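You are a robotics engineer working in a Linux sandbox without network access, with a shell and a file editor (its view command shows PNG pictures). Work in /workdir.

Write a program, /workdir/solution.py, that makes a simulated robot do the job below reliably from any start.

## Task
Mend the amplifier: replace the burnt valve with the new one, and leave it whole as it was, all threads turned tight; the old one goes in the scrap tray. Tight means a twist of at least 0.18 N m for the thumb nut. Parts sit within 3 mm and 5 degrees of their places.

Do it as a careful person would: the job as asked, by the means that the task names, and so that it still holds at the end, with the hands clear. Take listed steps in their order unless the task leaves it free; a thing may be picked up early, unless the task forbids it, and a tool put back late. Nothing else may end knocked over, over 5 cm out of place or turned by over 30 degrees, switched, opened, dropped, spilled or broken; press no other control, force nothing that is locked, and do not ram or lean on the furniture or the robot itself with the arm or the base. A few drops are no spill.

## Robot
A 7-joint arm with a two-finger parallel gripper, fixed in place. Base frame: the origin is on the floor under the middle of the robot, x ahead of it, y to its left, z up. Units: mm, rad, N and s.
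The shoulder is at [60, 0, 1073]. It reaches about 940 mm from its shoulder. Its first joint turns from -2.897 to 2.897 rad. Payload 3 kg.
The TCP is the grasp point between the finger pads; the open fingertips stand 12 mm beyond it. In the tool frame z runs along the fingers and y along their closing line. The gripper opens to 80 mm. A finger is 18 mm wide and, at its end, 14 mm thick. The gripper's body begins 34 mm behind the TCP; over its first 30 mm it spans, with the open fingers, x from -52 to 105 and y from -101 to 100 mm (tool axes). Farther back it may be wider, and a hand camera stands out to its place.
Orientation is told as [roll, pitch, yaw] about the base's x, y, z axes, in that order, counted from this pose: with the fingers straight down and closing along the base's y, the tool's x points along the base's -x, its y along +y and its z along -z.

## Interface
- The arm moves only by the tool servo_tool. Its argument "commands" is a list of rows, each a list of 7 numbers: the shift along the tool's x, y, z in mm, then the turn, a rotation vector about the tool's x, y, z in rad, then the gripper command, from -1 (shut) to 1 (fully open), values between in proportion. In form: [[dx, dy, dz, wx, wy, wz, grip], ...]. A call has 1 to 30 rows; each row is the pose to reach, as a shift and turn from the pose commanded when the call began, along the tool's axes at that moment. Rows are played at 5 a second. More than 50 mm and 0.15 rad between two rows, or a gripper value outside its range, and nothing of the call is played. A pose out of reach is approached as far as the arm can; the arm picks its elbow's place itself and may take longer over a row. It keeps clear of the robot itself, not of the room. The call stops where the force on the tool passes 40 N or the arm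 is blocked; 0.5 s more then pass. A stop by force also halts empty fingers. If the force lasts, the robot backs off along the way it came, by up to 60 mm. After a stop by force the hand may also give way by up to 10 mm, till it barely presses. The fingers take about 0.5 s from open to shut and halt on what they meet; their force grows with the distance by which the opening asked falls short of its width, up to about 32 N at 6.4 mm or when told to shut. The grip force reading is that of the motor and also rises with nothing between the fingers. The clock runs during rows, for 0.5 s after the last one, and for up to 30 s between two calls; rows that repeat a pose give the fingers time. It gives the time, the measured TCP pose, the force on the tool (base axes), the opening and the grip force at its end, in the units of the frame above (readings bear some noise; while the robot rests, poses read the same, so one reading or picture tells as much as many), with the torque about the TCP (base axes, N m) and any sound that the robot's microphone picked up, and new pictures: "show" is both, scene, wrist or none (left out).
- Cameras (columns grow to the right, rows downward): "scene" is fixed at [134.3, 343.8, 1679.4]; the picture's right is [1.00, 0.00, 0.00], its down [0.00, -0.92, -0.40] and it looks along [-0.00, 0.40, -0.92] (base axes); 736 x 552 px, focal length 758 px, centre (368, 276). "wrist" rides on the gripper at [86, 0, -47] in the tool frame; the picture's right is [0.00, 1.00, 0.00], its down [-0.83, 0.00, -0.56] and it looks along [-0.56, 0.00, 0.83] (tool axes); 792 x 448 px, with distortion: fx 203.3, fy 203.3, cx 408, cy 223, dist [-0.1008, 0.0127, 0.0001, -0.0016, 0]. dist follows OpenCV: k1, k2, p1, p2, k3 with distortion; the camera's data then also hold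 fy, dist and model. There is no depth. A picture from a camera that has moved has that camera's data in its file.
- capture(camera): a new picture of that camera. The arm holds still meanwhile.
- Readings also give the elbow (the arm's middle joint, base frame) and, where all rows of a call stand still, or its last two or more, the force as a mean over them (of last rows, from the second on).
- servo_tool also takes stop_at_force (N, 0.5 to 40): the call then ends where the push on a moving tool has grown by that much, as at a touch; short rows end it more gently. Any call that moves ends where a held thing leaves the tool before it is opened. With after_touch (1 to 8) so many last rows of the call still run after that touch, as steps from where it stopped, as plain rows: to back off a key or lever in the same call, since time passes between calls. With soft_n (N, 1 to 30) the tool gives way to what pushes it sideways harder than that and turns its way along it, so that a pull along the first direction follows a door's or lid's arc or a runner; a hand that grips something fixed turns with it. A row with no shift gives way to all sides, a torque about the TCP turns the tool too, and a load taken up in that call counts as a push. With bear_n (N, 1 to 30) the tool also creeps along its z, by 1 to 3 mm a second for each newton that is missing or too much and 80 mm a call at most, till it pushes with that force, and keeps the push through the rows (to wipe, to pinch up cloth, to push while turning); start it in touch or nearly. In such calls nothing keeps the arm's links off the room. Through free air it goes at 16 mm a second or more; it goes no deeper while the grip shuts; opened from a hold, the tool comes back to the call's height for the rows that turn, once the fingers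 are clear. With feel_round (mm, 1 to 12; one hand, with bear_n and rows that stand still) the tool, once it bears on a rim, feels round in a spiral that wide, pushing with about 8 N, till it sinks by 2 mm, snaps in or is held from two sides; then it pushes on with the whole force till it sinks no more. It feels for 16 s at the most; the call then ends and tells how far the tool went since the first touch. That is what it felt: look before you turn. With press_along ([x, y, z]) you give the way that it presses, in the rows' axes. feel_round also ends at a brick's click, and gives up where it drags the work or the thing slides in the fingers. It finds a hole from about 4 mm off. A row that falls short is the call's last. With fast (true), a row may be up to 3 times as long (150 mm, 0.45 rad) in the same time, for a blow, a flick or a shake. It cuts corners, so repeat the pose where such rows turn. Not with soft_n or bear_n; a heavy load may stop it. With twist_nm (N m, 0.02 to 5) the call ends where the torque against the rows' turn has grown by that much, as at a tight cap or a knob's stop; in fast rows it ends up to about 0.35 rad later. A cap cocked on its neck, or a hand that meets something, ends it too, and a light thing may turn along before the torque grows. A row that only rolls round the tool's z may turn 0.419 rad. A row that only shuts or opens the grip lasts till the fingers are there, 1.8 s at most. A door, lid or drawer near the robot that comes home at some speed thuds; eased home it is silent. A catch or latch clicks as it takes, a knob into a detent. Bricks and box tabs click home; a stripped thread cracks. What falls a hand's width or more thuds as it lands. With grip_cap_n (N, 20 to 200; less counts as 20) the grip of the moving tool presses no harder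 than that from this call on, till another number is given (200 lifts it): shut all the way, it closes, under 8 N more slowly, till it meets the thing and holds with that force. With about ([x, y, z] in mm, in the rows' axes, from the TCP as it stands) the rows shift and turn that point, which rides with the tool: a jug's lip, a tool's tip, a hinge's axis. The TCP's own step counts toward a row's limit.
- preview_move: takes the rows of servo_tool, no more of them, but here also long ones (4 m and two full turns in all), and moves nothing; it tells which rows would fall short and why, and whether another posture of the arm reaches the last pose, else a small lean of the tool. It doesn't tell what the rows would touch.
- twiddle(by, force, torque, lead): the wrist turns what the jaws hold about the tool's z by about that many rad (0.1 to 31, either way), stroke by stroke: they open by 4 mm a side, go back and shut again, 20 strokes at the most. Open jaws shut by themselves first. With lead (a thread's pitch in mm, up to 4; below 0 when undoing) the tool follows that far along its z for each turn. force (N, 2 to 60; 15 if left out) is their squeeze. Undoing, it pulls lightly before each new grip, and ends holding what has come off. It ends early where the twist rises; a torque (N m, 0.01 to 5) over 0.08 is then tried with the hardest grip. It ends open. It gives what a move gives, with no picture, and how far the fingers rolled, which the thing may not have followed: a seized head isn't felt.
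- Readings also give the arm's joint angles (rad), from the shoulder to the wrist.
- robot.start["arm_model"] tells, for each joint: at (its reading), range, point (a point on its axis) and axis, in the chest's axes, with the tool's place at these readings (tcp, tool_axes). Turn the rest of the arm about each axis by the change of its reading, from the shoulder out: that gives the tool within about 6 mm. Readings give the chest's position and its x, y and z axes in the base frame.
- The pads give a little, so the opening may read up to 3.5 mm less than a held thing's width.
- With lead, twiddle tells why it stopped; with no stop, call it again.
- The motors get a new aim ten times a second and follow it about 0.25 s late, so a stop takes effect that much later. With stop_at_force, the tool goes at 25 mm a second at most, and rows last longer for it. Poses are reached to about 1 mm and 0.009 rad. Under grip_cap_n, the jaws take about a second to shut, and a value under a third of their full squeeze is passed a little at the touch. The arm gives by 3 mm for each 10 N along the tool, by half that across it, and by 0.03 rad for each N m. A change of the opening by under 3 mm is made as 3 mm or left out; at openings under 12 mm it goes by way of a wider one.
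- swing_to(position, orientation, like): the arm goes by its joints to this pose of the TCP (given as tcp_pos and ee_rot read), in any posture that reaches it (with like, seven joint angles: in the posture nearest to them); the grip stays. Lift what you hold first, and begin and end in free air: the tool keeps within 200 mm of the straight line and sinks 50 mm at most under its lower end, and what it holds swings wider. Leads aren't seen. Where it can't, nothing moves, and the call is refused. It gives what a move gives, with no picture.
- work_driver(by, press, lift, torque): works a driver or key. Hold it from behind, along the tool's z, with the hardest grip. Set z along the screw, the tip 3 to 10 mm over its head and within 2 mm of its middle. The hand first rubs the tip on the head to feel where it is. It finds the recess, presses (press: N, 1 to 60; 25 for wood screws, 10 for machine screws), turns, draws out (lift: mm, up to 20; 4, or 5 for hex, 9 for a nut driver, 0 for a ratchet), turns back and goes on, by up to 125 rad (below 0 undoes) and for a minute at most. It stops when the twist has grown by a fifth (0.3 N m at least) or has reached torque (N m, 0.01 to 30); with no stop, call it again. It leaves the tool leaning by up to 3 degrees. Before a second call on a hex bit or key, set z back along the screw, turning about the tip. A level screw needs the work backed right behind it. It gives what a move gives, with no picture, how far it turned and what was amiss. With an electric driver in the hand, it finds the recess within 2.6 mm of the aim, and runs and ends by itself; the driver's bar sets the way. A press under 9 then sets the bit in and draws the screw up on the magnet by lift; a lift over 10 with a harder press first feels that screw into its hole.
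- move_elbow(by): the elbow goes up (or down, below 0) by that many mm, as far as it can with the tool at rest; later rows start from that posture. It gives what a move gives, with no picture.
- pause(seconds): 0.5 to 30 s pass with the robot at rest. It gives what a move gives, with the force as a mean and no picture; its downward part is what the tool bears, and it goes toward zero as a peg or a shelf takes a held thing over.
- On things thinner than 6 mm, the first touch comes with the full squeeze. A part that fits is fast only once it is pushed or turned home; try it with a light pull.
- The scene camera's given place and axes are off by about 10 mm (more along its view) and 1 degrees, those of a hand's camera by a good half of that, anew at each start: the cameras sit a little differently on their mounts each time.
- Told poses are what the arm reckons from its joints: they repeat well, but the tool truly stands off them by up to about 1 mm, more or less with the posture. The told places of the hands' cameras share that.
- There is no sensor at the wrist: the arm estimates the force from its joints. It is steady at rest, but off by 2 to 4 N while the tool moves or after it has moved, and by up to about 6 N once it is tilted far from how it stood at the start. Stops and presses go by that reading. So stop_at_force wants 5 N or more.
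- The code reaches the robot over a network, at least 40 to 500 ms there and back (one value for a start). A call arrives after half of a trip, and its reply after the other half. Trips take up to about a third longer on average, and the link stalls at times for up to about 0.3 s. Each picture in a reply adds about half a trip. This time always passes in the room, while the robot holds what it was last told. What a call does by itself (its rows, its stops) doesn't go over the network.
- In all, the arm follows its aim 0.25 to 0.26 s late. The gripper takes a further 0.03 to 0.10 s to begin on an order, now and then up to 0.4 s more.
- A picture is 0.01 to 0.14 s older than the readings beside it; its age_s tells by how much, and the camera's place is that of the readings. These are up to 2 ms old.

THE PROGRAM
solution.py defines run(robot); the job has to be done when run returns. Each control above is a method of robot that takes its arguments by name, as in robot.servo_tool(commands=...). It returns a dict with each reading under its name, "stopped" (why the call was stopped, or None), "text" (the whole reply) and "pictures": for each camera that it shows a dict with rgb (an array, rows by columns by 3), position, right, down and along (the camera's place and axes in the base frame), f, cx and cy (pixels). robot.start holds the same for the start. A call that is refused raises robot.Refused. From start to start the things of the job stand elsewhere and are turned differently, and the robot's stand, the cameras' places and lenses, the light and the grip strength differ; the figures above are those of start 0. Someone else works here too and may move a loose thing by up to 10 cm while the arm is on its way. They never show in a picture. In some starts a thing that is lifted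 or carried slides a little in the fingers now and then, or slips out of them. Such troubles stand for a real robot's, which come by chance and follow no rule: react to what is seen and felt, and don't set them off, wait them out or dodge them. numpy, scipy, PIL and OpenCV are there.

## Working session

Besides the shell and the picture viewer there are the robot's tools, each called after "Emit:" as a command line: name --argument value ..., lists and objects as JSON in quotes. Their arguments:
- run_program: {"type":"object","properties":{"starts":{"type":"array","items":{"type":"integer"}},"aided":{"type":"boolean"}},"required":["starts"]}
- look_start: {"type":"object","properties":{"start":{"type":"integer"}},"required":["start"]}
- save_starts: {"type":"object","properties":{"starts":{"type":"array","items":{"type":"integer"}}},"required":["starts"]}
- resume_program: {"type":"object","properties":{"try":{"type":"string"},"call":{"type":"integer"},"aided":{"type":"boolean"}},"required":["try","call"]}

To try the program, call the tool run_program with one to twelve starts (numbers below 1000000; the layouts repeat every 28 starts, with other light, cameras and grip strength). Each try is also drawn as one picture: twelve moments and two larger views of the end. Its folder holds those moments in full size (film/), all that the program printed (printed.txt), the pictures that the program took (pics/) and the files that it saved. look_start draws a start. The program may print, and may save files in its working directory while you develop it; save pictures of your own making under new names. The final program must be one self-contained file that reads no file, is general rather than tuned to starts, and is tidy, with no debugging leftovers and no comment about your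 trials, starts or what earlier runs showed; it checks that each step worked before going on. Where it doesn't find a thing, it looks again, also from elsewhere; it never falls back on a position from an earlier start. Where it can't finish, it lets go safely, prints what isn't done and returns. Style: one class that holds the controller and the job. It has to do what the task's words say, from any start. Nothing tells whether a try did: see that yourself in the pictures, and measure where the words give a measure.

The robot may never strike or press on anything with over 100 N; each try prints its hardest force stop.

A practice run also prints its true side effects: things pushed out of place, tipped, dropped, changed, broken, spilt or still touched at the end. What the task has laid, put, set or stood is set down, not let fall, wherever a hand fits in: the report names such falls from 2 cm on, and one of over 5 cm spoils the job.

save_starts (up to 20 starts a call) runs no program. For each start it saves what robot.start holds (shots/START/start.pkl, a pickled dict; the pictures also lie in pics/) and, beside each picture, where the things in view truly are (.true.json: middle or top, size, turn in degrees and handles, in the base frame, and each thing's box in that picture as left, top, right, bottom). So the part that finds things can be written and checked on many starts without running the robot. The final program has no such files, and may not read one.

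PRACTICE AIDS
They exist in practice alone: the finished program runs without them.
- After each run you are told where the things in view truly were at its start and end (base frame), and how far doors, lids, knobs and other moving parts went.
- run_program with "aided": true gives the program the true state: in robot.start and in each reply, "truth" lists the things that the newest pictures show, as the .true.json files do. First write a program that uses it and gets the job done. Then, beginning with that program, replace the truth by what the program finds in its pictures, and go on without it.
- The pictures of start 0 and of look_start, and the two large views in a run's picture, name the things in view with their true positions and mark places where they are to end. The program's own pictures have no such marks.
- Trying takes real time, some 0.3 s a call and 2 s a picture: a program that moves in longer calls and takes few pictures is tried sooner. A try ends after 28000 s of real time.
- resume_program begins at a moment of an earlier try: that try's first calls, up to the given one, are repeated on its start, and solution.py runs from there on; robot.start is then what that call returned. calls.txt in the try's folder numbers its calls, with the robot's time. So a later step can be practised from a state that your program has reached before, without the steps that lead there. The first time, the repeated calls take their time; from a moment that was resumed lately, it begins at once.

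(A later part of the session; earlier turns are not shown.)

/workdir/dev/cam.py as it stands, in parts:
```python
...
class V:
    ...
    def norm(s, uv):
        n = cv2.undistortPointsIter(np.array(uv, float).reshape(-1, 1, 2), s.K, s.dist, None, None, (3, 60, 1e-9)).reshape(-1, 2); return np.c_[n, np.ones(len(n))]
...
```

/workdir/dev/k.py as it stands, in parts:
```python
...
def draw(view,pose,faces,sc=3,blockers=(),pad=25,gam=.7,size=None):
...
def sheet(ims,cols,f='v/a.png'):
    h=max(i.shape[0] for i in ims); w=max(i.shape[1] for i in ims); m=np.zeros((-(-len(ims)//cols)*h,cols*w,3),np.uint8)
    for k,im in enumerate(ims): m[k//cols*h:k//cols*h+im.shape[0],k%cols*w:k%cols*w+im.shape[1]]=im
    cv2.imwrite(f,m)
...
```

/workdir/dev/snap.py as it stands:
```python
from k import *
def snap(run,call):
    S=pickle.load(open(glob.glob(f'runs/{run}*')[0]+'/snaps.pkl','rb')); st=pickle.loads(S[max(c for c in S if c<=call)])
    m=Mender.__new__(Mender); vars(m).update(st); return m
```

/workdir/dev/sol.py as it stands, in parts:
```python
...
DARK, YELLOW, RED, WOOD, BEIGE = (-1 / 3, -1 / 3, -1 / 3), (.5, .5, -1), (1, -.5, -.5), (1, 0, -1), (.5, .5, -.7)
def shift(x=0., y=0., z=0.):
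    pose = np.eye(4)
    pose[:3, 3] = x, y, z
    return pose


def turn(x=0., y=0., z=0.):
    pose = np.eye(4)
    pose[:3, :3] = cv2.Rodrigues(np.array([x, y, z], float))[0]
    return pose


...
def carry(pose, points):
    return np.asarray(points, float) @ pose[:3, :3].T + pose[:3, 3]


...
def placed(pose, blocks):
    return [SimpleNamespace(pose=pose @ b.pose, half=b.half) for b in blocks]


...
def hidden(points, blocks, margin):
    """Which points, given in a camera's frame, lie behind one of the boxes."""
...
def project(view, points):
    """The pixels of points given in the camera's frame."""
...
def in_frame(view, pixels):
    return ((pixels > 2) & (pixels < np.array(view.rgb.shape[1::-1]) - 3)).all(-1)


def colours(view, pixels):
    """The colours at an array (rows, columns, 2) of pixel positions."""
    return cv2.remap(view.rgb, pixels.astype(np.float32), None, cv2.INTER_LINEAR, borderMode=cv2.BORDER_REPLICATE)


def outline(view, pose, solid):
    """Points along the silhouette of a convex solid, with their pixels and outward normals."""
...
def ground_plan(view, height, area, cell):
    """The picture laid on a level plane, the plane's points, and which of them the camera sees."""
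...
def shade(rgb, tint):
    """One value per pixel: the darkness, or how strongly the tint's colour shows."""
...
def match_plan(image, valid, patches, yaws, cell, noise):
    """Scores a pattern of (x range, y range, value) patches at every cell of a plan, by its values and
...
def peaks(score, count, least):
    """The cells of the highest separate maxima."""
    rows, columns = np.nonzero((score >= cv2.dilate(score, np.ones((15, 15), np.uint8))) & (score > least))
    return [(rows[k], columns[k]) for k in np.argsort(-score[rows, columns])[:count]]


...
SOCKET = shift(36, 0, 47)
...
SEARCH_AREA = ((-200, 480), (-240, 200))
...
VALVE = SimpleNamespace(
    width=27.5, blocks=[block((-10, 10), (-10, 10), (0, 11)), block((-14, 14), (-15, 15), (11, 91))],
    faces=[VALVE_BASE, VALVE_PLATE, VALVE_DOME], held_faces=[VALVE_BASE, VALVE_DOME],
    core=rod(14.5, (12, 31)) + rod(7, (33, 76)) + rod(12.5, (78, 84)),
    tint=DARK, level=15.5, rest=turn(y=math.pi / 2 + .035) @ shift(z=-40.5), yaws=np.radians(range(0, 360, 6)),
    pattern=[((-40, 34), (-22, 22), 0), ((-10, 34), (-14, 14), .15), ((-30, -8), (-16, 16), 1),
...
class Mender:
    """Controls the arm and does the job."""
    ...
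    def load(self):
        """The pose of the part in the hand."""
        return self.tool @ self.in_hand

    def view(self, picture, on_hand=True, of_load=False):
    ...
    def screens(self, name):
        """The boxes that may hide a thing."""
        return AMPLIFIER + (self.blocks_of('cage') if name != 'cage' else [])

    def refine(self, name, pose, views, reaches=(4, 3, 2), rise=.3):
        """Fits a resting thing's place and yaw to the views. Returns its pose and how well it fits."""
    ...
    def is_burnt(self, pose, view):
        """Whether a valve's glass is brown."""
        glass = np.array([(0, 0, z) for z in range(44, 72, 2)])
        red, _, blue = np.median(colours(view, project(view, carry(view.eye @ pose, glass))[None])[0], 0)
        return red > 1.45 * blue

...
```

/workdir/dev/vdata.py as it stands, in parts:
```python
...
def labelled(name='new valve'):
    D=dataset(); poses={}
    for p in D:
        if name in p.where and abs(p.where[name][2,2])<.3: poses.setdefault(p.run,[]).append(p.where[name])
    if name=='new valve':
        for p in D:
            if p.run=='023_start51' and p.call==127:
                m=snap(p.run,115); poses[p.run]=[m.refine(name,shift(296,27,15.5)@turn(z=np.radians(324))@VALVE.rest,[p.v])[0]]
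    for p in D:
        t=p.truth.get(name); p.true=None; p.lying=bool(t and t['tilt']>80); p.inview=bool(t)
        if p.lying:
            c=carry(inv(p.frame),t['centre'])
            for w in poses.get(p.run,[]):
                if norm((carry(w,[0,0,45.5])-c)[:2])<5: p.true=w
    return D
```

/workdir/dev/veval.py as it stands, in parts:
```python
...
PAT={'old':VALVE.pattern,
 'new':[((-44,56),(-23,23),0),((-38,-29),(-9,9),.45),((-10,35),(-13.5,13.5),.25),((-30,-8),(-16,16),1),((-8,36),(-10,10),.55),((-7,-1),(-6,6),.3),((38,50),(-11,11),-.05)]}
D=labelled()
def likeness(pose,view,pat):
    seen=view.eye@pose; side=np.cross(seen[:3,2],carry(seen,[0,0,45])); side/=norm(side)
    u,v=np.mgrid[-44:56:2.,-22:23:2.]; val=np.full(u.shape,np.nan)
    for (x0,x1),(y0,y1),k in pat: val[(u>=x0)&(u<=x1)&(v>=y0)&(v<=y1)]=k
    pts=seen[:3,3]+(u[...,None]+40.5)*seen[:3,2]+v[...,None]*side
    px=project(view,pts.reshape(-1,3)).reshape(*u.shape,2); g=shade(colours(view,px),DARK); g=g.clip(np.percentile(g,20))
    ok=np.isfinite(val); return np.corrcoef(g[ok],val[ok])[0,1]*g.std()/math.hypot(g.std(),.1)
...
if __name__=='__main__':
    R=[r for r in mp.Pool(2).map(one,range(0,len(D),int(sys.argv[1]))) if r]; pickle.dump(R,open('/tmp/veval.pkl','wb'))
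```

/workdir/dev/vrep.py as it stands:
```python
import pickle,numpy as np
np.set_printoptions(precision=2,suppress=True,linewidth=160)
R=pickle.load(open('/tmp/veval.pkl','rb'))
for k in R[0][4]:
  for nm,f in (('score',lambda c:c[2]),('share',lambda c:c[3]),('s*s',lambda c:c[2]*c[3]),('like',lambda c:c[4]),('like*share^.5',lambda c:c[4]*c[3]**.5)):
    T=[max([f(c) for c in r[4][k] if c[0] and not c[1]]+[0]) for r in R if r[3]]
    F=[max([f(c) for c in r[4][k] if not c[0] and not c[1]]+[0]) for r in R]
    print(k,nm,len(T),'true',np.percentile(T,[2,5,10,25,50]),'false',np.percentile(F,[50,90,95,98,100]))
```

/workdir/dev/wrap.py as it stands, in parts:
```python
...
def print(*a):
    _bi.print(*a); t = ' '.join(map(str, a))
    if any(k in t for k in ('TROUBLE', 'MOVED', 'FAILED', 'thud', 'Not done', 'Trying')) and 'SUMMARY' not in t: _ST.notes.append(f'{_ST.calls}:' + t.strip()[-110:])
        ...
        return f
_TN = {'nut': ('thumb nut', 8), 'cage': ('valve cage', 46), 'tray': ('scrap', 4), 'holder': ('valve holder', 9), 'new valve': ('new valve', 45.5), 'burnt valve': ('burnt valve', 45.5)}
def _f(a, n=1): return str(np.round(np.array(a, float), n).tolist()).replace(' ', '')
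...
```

View /workdir/v/a.png

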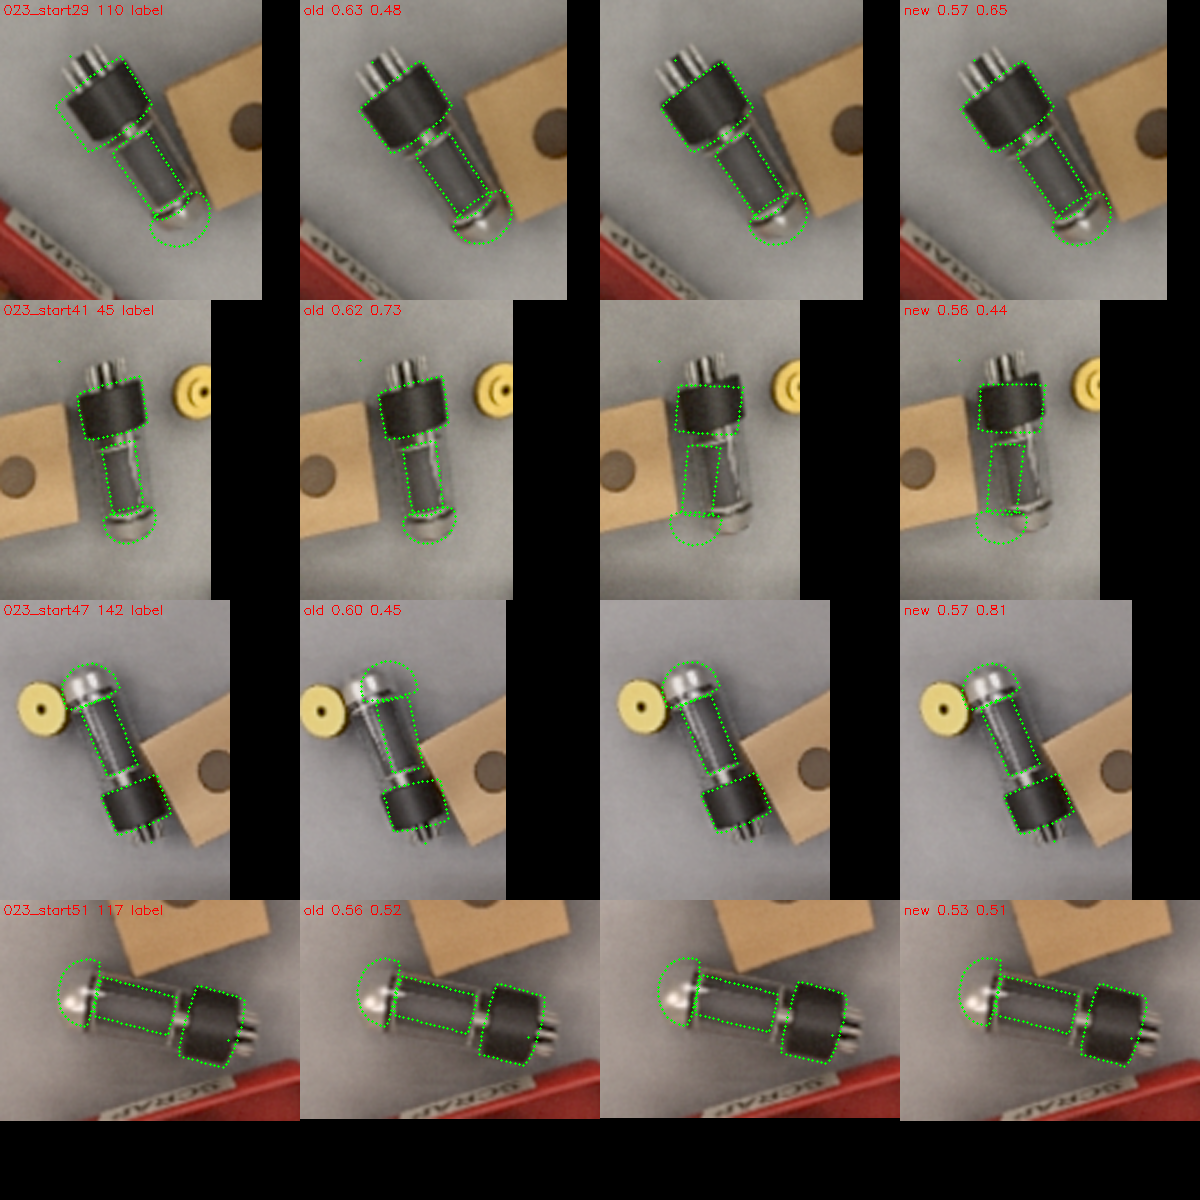

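View /workdir/v/b.png

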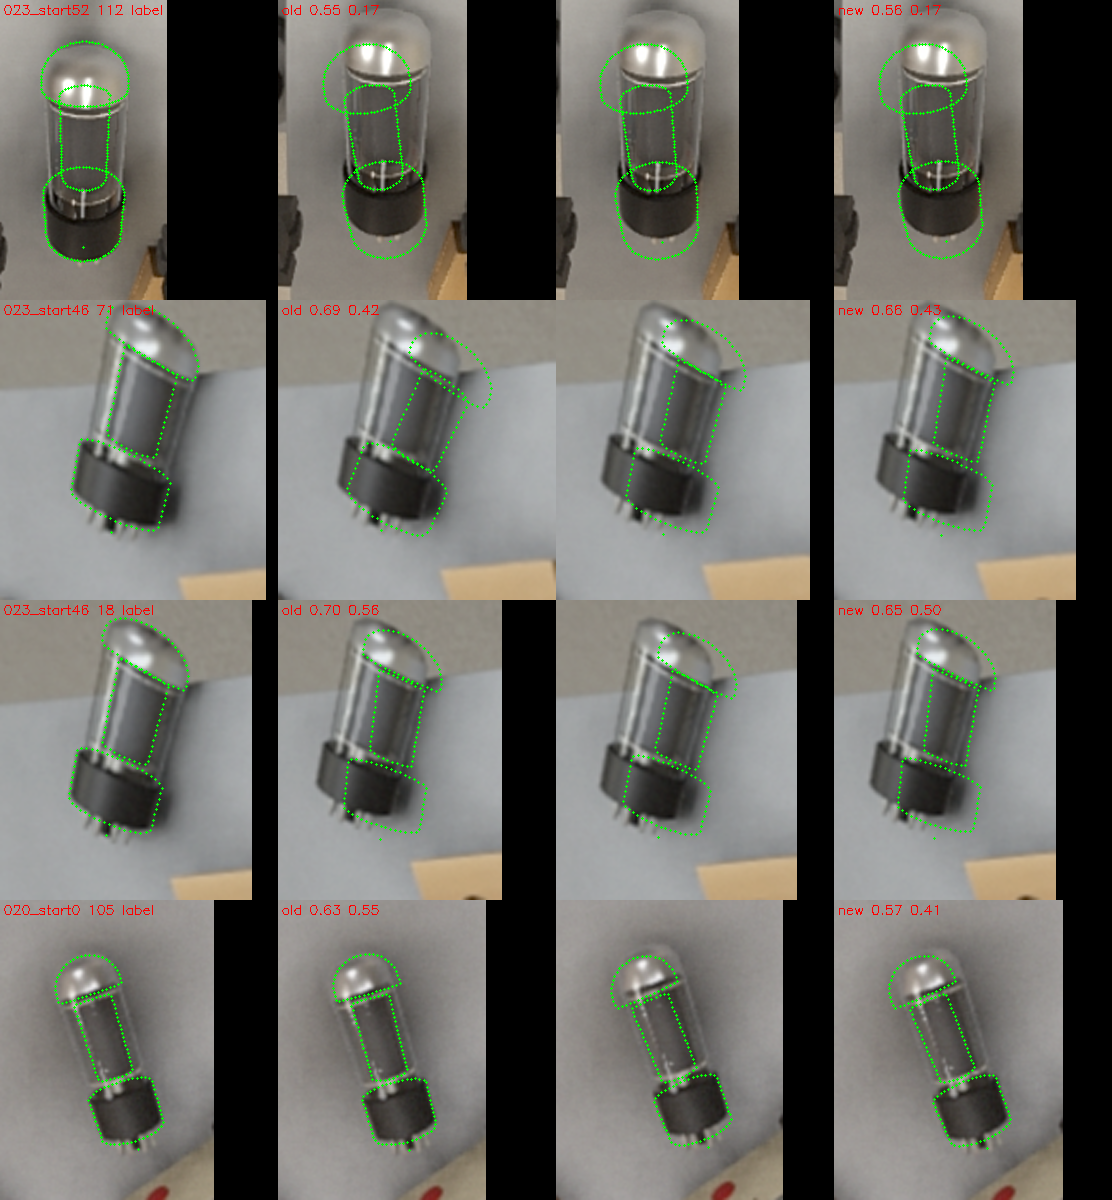

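```bash
cd /workdir && sed -i "s/abs(p.where\[name\]\[2,2\])<.3:/abs(p.where[name][2,2])<.3 and p.where[name][2,3]<22:/" dev/vdata.py && cat > dev/vcand.py <<'EOF'
from veval import *
def cand(i):
    p=D[i]; m=Mender.__new__(Mender); m.where=p.where; view=p.v
    rgb,points,valid=ground_plan(view,VALVE.level,SEARCH_AREA,2)
    scr=placed(view.eye,m.screens('new valve'))
    valid&=~hidden(carry(view.eye,points.reshape(-1,3)),scr,0).reshape(valid.shape)
    if valid.sum()<200: return i,None
    out={}
    for k,pat in PAT.items():
        score,yaws=match_plan(shade(rgb,DARK),valid,pat,np.radians(range(0,360,10)),2,.08)
        out[k]=[(shift(*points[c])@turn(z=yaws[c])@VALVE.rest,score[c]) for c in peaks(score,5,.3)]
    return i,out
if __name__=='__main__':
    pickle.dump(dict(mp.Pool(2).map(cand,range(0,len(D),2))),open('/tmp/vcand.pkl','wb'))
EOF
time python dev/vcand.py | tail -1
```

```text
real	5m1.087s
user	9m27.318s
sys	0m11.501s
```

```bash
cd /workdir && cat > dev/vsnap.py <<'EOF'
from veval import *
C=pickle.load(open('/tmp/vcand.pkl','rb'))
def edge_support(view, pose, moves, faces, blockers):
    scores=[]
    for solid,tint in faces:
        points,pixels,normals=outline(view,view.eye@pose,solid)
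        seen=carry(view.eye@pose,points)
        free=in_frame(view,pixels)&~hidden(seen,view.hand,3)&~hidden(seen,placed(view.eye@pose,blockers),1)
        points,normals=points[free],normals[free]
        if len(points)<4: continue
        k=np.linspace(0,len(points)-1,min(len(points),40)).astype(int); points,normals=points[k],normals[k]
        P=view.eye@moves
        px=project(view,(points@P[:,:3,:3].transpose(0,2,1)+P[:,None,:3,3]).reshape(-1,3)).reshape(len(moves),-1,2)
        drop=np.log((colours(view,px-1.3*normals)+15)/(colours(view,px+1.3*normals)+15))
        r=norm(drop,axis=2)/3**.5 if tint is None else drop@np.array(tint)
        scores.append(np.tanh(r/(.3)).mean(1))
    return np.sum(scores,0)/len(faces) if scores else np.zeros(len(moves))
GRID=[(shift(x,y),turn(z=a)) for x in range(-10,11,2) for y in range(-10,11,2) for a in np.radians(np.arange(-21,21.1,3))]
SH=np.array([g[0] for g in GRID]); TU=np.array([g[1] for g in GRID])
def snapto(m,pose,view):
    mid=shift(*carry(pose,[0,0,30]))
    moves=SH@mid@TU@inv(mid)@pose
    s=edge_support(view,pose,moves,VALVE.faces,VALVE.core+placed(inv(pose),m.screens('new valve')))
    return moves[s.argmax()],s.max()
def one(i):
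    p=D[i]; m=Mender.__new__(Mender); m.where=p.where; view=p.v; out={}
    if C[i] is None: return None
    scr=placed(view.eye,m.screens('new valve')); vis=False
    if p.true is not None:
        q=carry(view.eye@p.true,[[0,0,5],[0,0,45],[0,0,85]]); vis=in_frame(view,project(view,q)).all() and not hidden(q,scr+view.hand,3).any()
        eye=inv(p.v.eye)[:3,3]-carry(p.true,[0,0,45]); vis&=eye[2]/norm(eye)>.7
    elif p.lying: return None
    for k in C[i]:
        c=[]
        for g,score in C[i][k]:
            g2,sup=snapto(m,g,view)
            pose,share=m.refine('new valve',g2,[view],(3,2))
            err=99 if p.true is None else norm((carry(pose,[[0,0,0],[0,0,90]])-carry(p.true,[[0,0,0],[0,0,90]]))[:,:2],axis=1).max()
            c.append((err<9,bool(m.is_burnt(pose,view)),float(score),share,likeness(pose,view,PAT['new']),*pose[:2,3],sup,err))
        out[k]=c
    return i,p.run,p.call,vis,out
if __name__=='__main__':
    R=[r for r in mp.Pool(2).map(one,list(C)) if r]; pickle.dump(R,open('/tmp/veval.pkl','wb'))
EOF
sed -i "s/('like',lambda c:c\[4\])/('sup',lambda c:c[7]),('sup*like',lambda c:c[7]*c[4]),('sup*score',lambda c:c[7]*c[2]),('like',lambda c:c[4])/" dev/vrep.py
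time python dev/vsnap.py | tail -1; python dev/vrep.py
```

```text
old score 100 true [0.   0.   0.51 0.54 0.59] false [0.49 0.55 0.57 0.6  0.67]
old share 100 true [0.   0.   0.48 0.58 0.71] false [0.36 0.52 0.56 0.62 0.84]
old s*s 100 true [0.   0.   0.25 0.31 0.43] false [0.17 0.27 0.3  0.34 0.4 ]
old sup 100 true [0.   0.   0.43 0.52 0.59] false [0.37 0.54 0.56 0.61 0.67]
old sup*like 100 true [0.   0.   0.28 0.35 0.42] false [0.13 0.22 0.28 0.33 0.41]
old sup*score 100 true [0.   0.   0.22 0.29 0.36] false [0.17 0.27 0.3  0.33 0.4 ]
old like 100 true [0.   0.   0.58 0.64 0.7 ] false [0.41 0.61 0.64 0.67 0.74]
old like*share^.5 100 true [0.   0.   0.42 0.51 0.58] false [0.22 0.38 0.41 0.45 0.59]
new score 100 true [0.   0.   0.49 0.53 0.57] false [0.44 0.52 0.54 0.58 0.66]
new share 100 true [0.   0.   0.5  0.62 0.71] false [0.32 0.51 0.54 0.61 0.82]
new s*s 100 true [0.   0.   0.26 0.32 0.41] false [0.14 0.25 0.27 0.32 0.38]
new sup 100 true [0.   0.   0.47 0.53 0.59] false [0.35 0.51 0.55 0.57 0.64]
new sup*like 100 true [0.   0.   0.3  0.36 0.42] false [0.13 0.23 0.26 0.32 0.41]
new sup*score 100 true [0.   0.   0.23 0.29 0.34] false [0.15 0.24 0.27 0.3  0.38]
new like 100 true [0.   0.   0.57 0.64 0.7 ] false [0.42 0.59 0.61 0.67 0.73]
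new like*share^.5 100 true [0.   0.   0.45 0.51 0.6 ] false [0.21 0.36 0.4  0.45 0.58]
real	1m3.479s
user	1m53.991s
sys	0m3.990s
```

```bash
cd /workdir && cat > /tmp/t.py <<'EOF'
import sys; sys.path.insert(0,'dev')
from vsnap import *
R=pickle.load(open('/tmp/veval.pkl','rb')); ims=[]
f=lambda c:c[4]*c[3]**.5
def show(i,k,tag):
    p=D[i]; m=Mender.__new__(Mender); m.where=p.where
    g2,sup=snapto(m,C[i]['new'][k][0],p.v); pose,share=m.refine('new valve',g2,[p.v],(3,2))
    im=draw(p.v,p.v.eye@pose,VALVE.faces,size=240,pad=35); cv2.putText(im,f'{p.run[4:]} {p.call} {tag}',(3,14),0,.45,(0,0,255),1); ims.append(im)
for i,run,call,vis,out in R:
    if vis and max([f(c) for c in out['new'] if c[0] and not c[1]]+[0])<.42:
        k=int(np.argmin([c[8] for c in out['new']])); c=out['new'][k]; show(i,k,f'T {f(c):.2f} e{c[8]:.0f} b{c[1]:d}')
F=sorted([(f(c),i,k) for i,run,call,vis,out in R for k,c in enumerate(out['new']) if not c[0] and not c[1]],reverse=True)
for v,i,k in F[:25-len(ims)]: show(i,k,f'F {v:.2f}')
sheet(ims,5)
print(np.percentile([min(c[8] for c in r[4]['new']) for r in R if r[3]],[25,50,75,90]))
EOF
python /tmp/t.py | tail -n 3
```

```text
[0.5  1.01 2.39 6.48]
```

View /workdir/v/a.png

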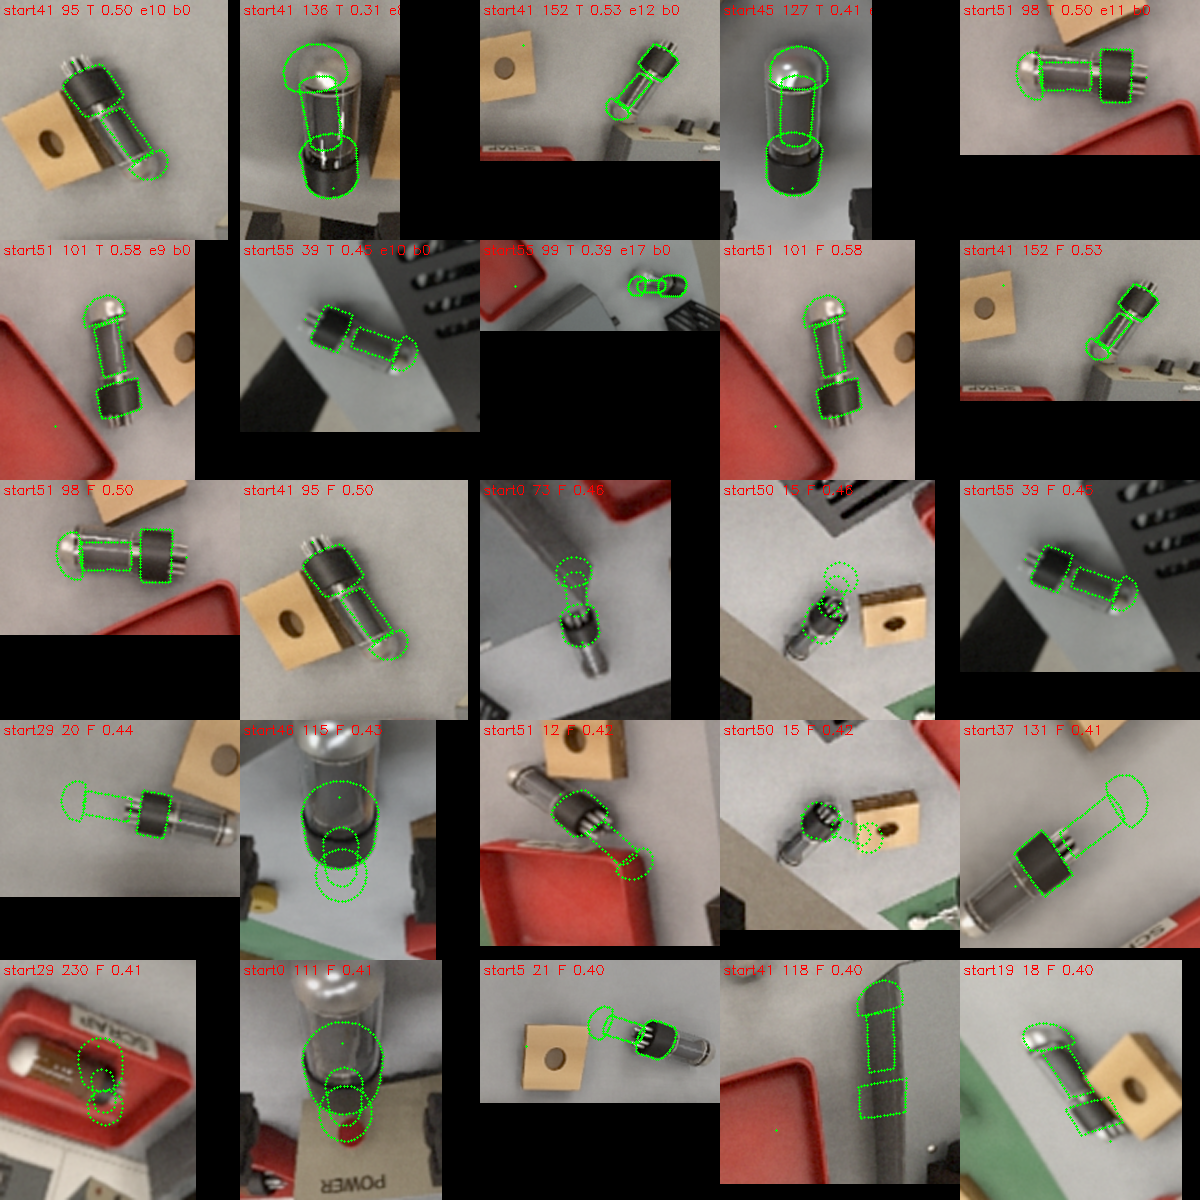

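```bash
cd /workdir && cat > /tmp/t.py <<'EOF'
import sys; sys.path.insert(0,'dev')
from vdata import *
def brown(pose,view,q):
    glass=np.array([(x,y,z) for x,y in ((0,0),(8,0),(-8,0),(0,8),(0,-8)) for z in range(44,72,3)])
    c=colours(view,project(view,carry(view.eye@pose,glass))[None])[0]
    cast=np.median((view.rgb[::8,::8,0]+8)/(view.rgb[::8,::8,2]+8))
    return np.percentile((c[:,0]+8)/(c[:,2]+8),q),cast
for name in ('new valve','burnt valve'):
    D=labelled(name); rows=[]
    for p in D:
        if p.true is None or p.held==name: continue
        q=carry(p.v.eye@p.true,[[0,0,44],[0,0,72]]); m=Mender.__new__(Mender); m.where=p.where
        if not in_frame(p.v,project(p.v,q)).all() or hidden(q,placed(p.v.eye,m.screens(name))+p.v.hand,3).any(): continue
        eye=inv(p.v.eye)[:3,3]-carry(p.true,[0,0,45])
        if eye[2]/norm(eye)<.65: continue
        a,c=brown(p.true,p.v,50); b,_=brown(p.true,p.v,70); rows.append((a,b,c,a/c,b/c))
    print(name,len(rows)); print(np.percentile(rows,[0,2,10,50,90,98,100],axis=0))
rows=[]
for p in D:
    if 'pull_valve' in p.stack: rows.append((p.stack[-1]=='measure_load',*brown(SOCKET,p.v,50),*brown(SOCKET,p.v,70)))
print(np.array(rows))
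EOF
python /tmp/t.py | tail -n 52
```

```text
(no output)
```

```bash
cd /workdir && python /tmp/t.py 2>&1 | tail -n 52; echo rc $?; ls -la /tmp/t.py; free -g
```

```text
rc 0
-rw-r--r-- 1 agent agent 1158 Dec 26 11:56 /tmp/t.py
               total        used        free      shared  buff/cache   available
Mem:               3           0           3           0           0           3
Swap:              0           0           0
```

```bash
cd /workdir && sed -i 's/    D=labelled(name); rows=\[\]/    D=None; D=labelled(name); rows=[]/' /tmp/t.py && python /tmp/t.py 2>&1 | tail -n 52
```

```text
new valve 246
[[0.96 0.99 1.03 0.87 0.88]
 [0.98 1.01 1.05 0.9  0.92]
 [1.01 1.04 1.08 0.92 0.94]
 [1.12 1.15 1.18 0.94 0.98]
 [1.2  1.25 1.25 0.99 1.04]
 [1.22 1.36 1.29 1.02 1.09]
 [1.27 1.41 1.3  1.09 1.12]]
burnt valve 84
[[1.11 1.16 1.04 0.96 1.  ]
 [1.35 1.68 1.05 1.27 1.58]
 [1.93 2.07 1.07 1.77 1.86]
 [2.72 3.16 1.14 2.3  2.74]
 [3.24 3.61 1.2  2.89 3.21]
 [3.53 4.38 1.22 3.01 3.89]
 [3.6  4.67 1.23 3.34 4.25]]
[[0.   1.62 1.13 1.95 1.13]
 [1.   1.08 1.12 1.1  1.12]
 [1.   1.15 1.16 1.58 1.16]
 [0.   1.74 1.16 1.85 1.16]
 [1.   1.15 1.16 1.16 1.16]
 [1.   1.61 1.19 1.71 1.19]
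 [0.   1.89 1.15 1.96 1.15]
 [1.   1.13 1.15 1.16 1.15]
 [1.   1.53 1.17 1.62 1.17]
 [0.   1.8  1.18 1.98 1.18]
 [1.   1.18 1.19 1.2  1.19]
 [0.   1.92 1.17 2.17 1.17]
 [1.   1.17 1.17 1.19 1.17]
 [0.   1.92 1.21 2.32 1.21]
 [1.   1.19 1.2  1.2  1.2 ]
 [0.   2.21 1.21 2.4  1.21]
 [1.   1.21 1.21 1.23 1.21]
 [0.   1.73 1.22 1.84 1.22]
 [1.   1.19 1.22 1.2  1.22]
 [0.   1.82 1.09 1.99 1.09]
 [1.   1.06 1.09 1.08 1.09]
 [0.   1.57 1.06 1.73 1.06]
 [1.   1.05 1.06 1.06 1.06]
 [0.   1.71 1.15 1.82 1.15]
 [1.   1.14 1.15 1.15 1.15]
 [0.   1.74 1.16 1.94 1.16]
 [1.   1.14 1.16 1.15 1.16]
 [0.   2.03 1.28 2.08 1.28]
 [1.   1.26 1.29 1.28 1.29]
 [0.   1.79 1.19 1.91 1.19]
 [1.   1.16 1.19 1.17 1.19]
 [0.   1.96 1.07 2.14 1.07]
 [1.   1.06 1.07 1.08 1.07]]
```

```bash
cd /workdir && grep -h "MOVED" runs/023_start4[57]/printed.txt | grep -v SUMMARY | cut -c1-150; grep -h "measure_load" runs/02[0-3]_*/printed.txt | awk '{print $3,$4,$5,$6,$7,$8,$9,$10,$11,$12}' | python -c "
import sys,re
for l in sys.stdin:
    m=re.search(r'share ([\d.]+) moved (\[.*?\]) (\[.*?\])',l)
    if m and (max(map(abs,eval(m[2])))>2.2 or abs(eval(m[3])[1])>2.5 or float(m[1])<.6): print(l.strip())
"; python - <<'EOF'
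import sys; sys.path.insert(0,'dev')
from k import *
P=load('023_start47'); print([(p.call,p.truth['valve cage']['yaw']) for p in P if 'valve cage' in p.truth])
ims=[]
for p in P:
    if 'valve cage' in p.truth and 'cage' in p.where and (p.call in (5,7,9,11) or 228<p.call<262) and len(ims)<12:
        t=p.truth['valve cage']; c=carry(inv(p.frame),t['centre']); px=project(p.v,carry(p.v.eye,[c]))[0].astype(int)
        if not in_frame(p.v,px): continue
        im=(255*(np.pad(p.v.rgb,((100,100),(100,100),(0,0)))[px[1]:px[1]+200,px[0]:px[0]+200,::-1]/255)**.6).astype(np.uint8)
        im=cv2.resize(im,None,fx=1.5,fy=1.5,interpolation=cv2.INTER_CUBIC); cv2.putText(im,f"{p.call}",(3,14),0,.5,(0,0,255),1); ims.append(im)
sheet(ims,4)
EOF
```

```text
   MOVED thumb nut 44 [ 310. -555.  907.] -> 45 [ 310. -555.  930.] -110.0 0
   MOVED burnt valve 117 [ 216. -436.  759.] -> 118 [ 218. -432.  759.] 65.0 92
   MOVED thumb nut 223 [ -25. -422.  748.] -> 224 [ -64. -395.  748.] -88.0 0
   MOVED thumb nut 224 [ -64. -395.  748.] -> 225 [ -78. -386.  748.] -88.0 0
   MOVED thumb nut 225 [ -78. -386.  748.] -> 226 [ -89. -378.  748.] -89.0 0
   MOVED thumb nut 42 [139. 647. 907.] -> 43 [139. 647. 933.] -29.0 0
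   MOVED valve cage 240 [-46. 640. 786.] -> 241 [ 19. 609. 786.] 42.0 0
new valve share 0.50 moved [-3.2,0.8,1.6] [0.0,-2.0,1.1] w 27.3 err
new valve share 0.82 moved [5.8,0.5,-3.6] [0.0,3.5,0.9] w 26.9 err
burnt valve share 0.85 moved [2.8,0.4,-1.8] [0.0,0.7,0.6] w 26.8 err
burnt valve share 0.89 moved [1.5,-0.3,-0.6] [-0.1,3.1,-1.5] w 27.0 err
new valve share 0.74 moved [2.1,1.5,-1.7] [-0.0,2.7,-0.5] w 26.6 err
new valve share 0.89 moved [-0.7,0.0,0.2] [0.0,3.1,0.0] w 26.9 err
nut share 0.57 moved [-0.4,0.0,-0.2] [0.0,-0.1,0.0] w 24.8 err [0.9,-1.2,-1.2]
new valve share 0.81 moved [-0.2,0.0,-0.2] [0.0,3.0,0.0] w 26.7 err
burnt valve share 0.96 moved [2.8,0.0,2.2] [0.0,0.0,0.0] w 27.0 err
nut share 0.38 moved [1.2,0.0,2.1] [0.0,-0.9,0.0] w 25.2 err [1.3,-1.5,-5.0]
nut share 0.53 moved [1.7,0.0,1.5] [0.0,-2.4,0.0] w 24.6 err [1.7,-1.0,0.4]
new valve share 0.86 moved [0.6,0.0,0.3] [0.0,2.7,0.0] w 26.8 err
new valve share 0.91 moved [-2.5,0.0,-0.0] [0.0,-0.1,0.0] w 26.8 err
new valve share 0.89 moved [0.2,0.0,0.4] [0.0,2.8,0.0] w 26.9 err
nut share 0.76 moved [2.5,0.0,2.8] [0.0,-0.0,0.0] w 24.6 err [2.2,-1.2,-1.0]
new valve share 0.86 moved [-0.2,0.0,0.1] [0.0,2.7,0.0] w 26.8 err
new valve share 0.96 moved [-2.8,0.0,0.6] [0.0,5.2,0.0] w 26.8 err
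nut share 0.62 moved [-4.4,0.0,4.1] [0.0,7.6,0.0] w 16.0 err [-2.7,2.9,-4.5]
nut share 0.70 moved [-1.1,0.0,-0.1] [0.0,4.3,0.0] w 15.8 err [-2.1,2.0,-3.8]
burnt valve share 0.96 moved [2.4,0.0,0.6] [0.0,-0.1,0.0] w 27.0 err
new valve share 0.78 moved [-1.0,0.0,-0.9] [0.0,2.8,0.0] w 27.0 err
[(2, -45.0), (4, -45.0), (6, -45.0), (8, -45.0), (10, -45.0), (12, -45.0), (15, -45.0), (18, -45.0), (20, -45.0), (23, -45.0), (44, -45.0), (58, -45.0), (64, -45.0), (80, 45.0), (82, 45.0), (88, 45.0), (98, 45.0), (105, 45.0), (107, 45.0), (108, 45.0), (110, 45.0), (118, 45.0), (120, 45.0), (124, 45.0), (126, 45.0), (128, 45.0), (130, 45.0), (133, 45.0), (136, 45.0), (140, 45.0), (142, 45.0), (144, 45.0), (146, 45.0), (150, 45.0), (152, 45.0), (155, 45.0), (158, 45.0), (162, 45.0), (164, 45.0), (166, 45.0), (168, 45.0), (171, 45.0), (187, 45.0), (189, 45.0), (193, 45.0), (200, 45.0), (207, 45.0), (237, 45.0), (239, 45.0), (243, 42.0), (247, 42.0), (249, 42.0), (251, 42.0), (253, 42.0), (257, 42.0), (264, 42.0), (268, -45.0), (283, -45.0), (285, -45.0), (288, -45.0), (303, -45.0)]
```

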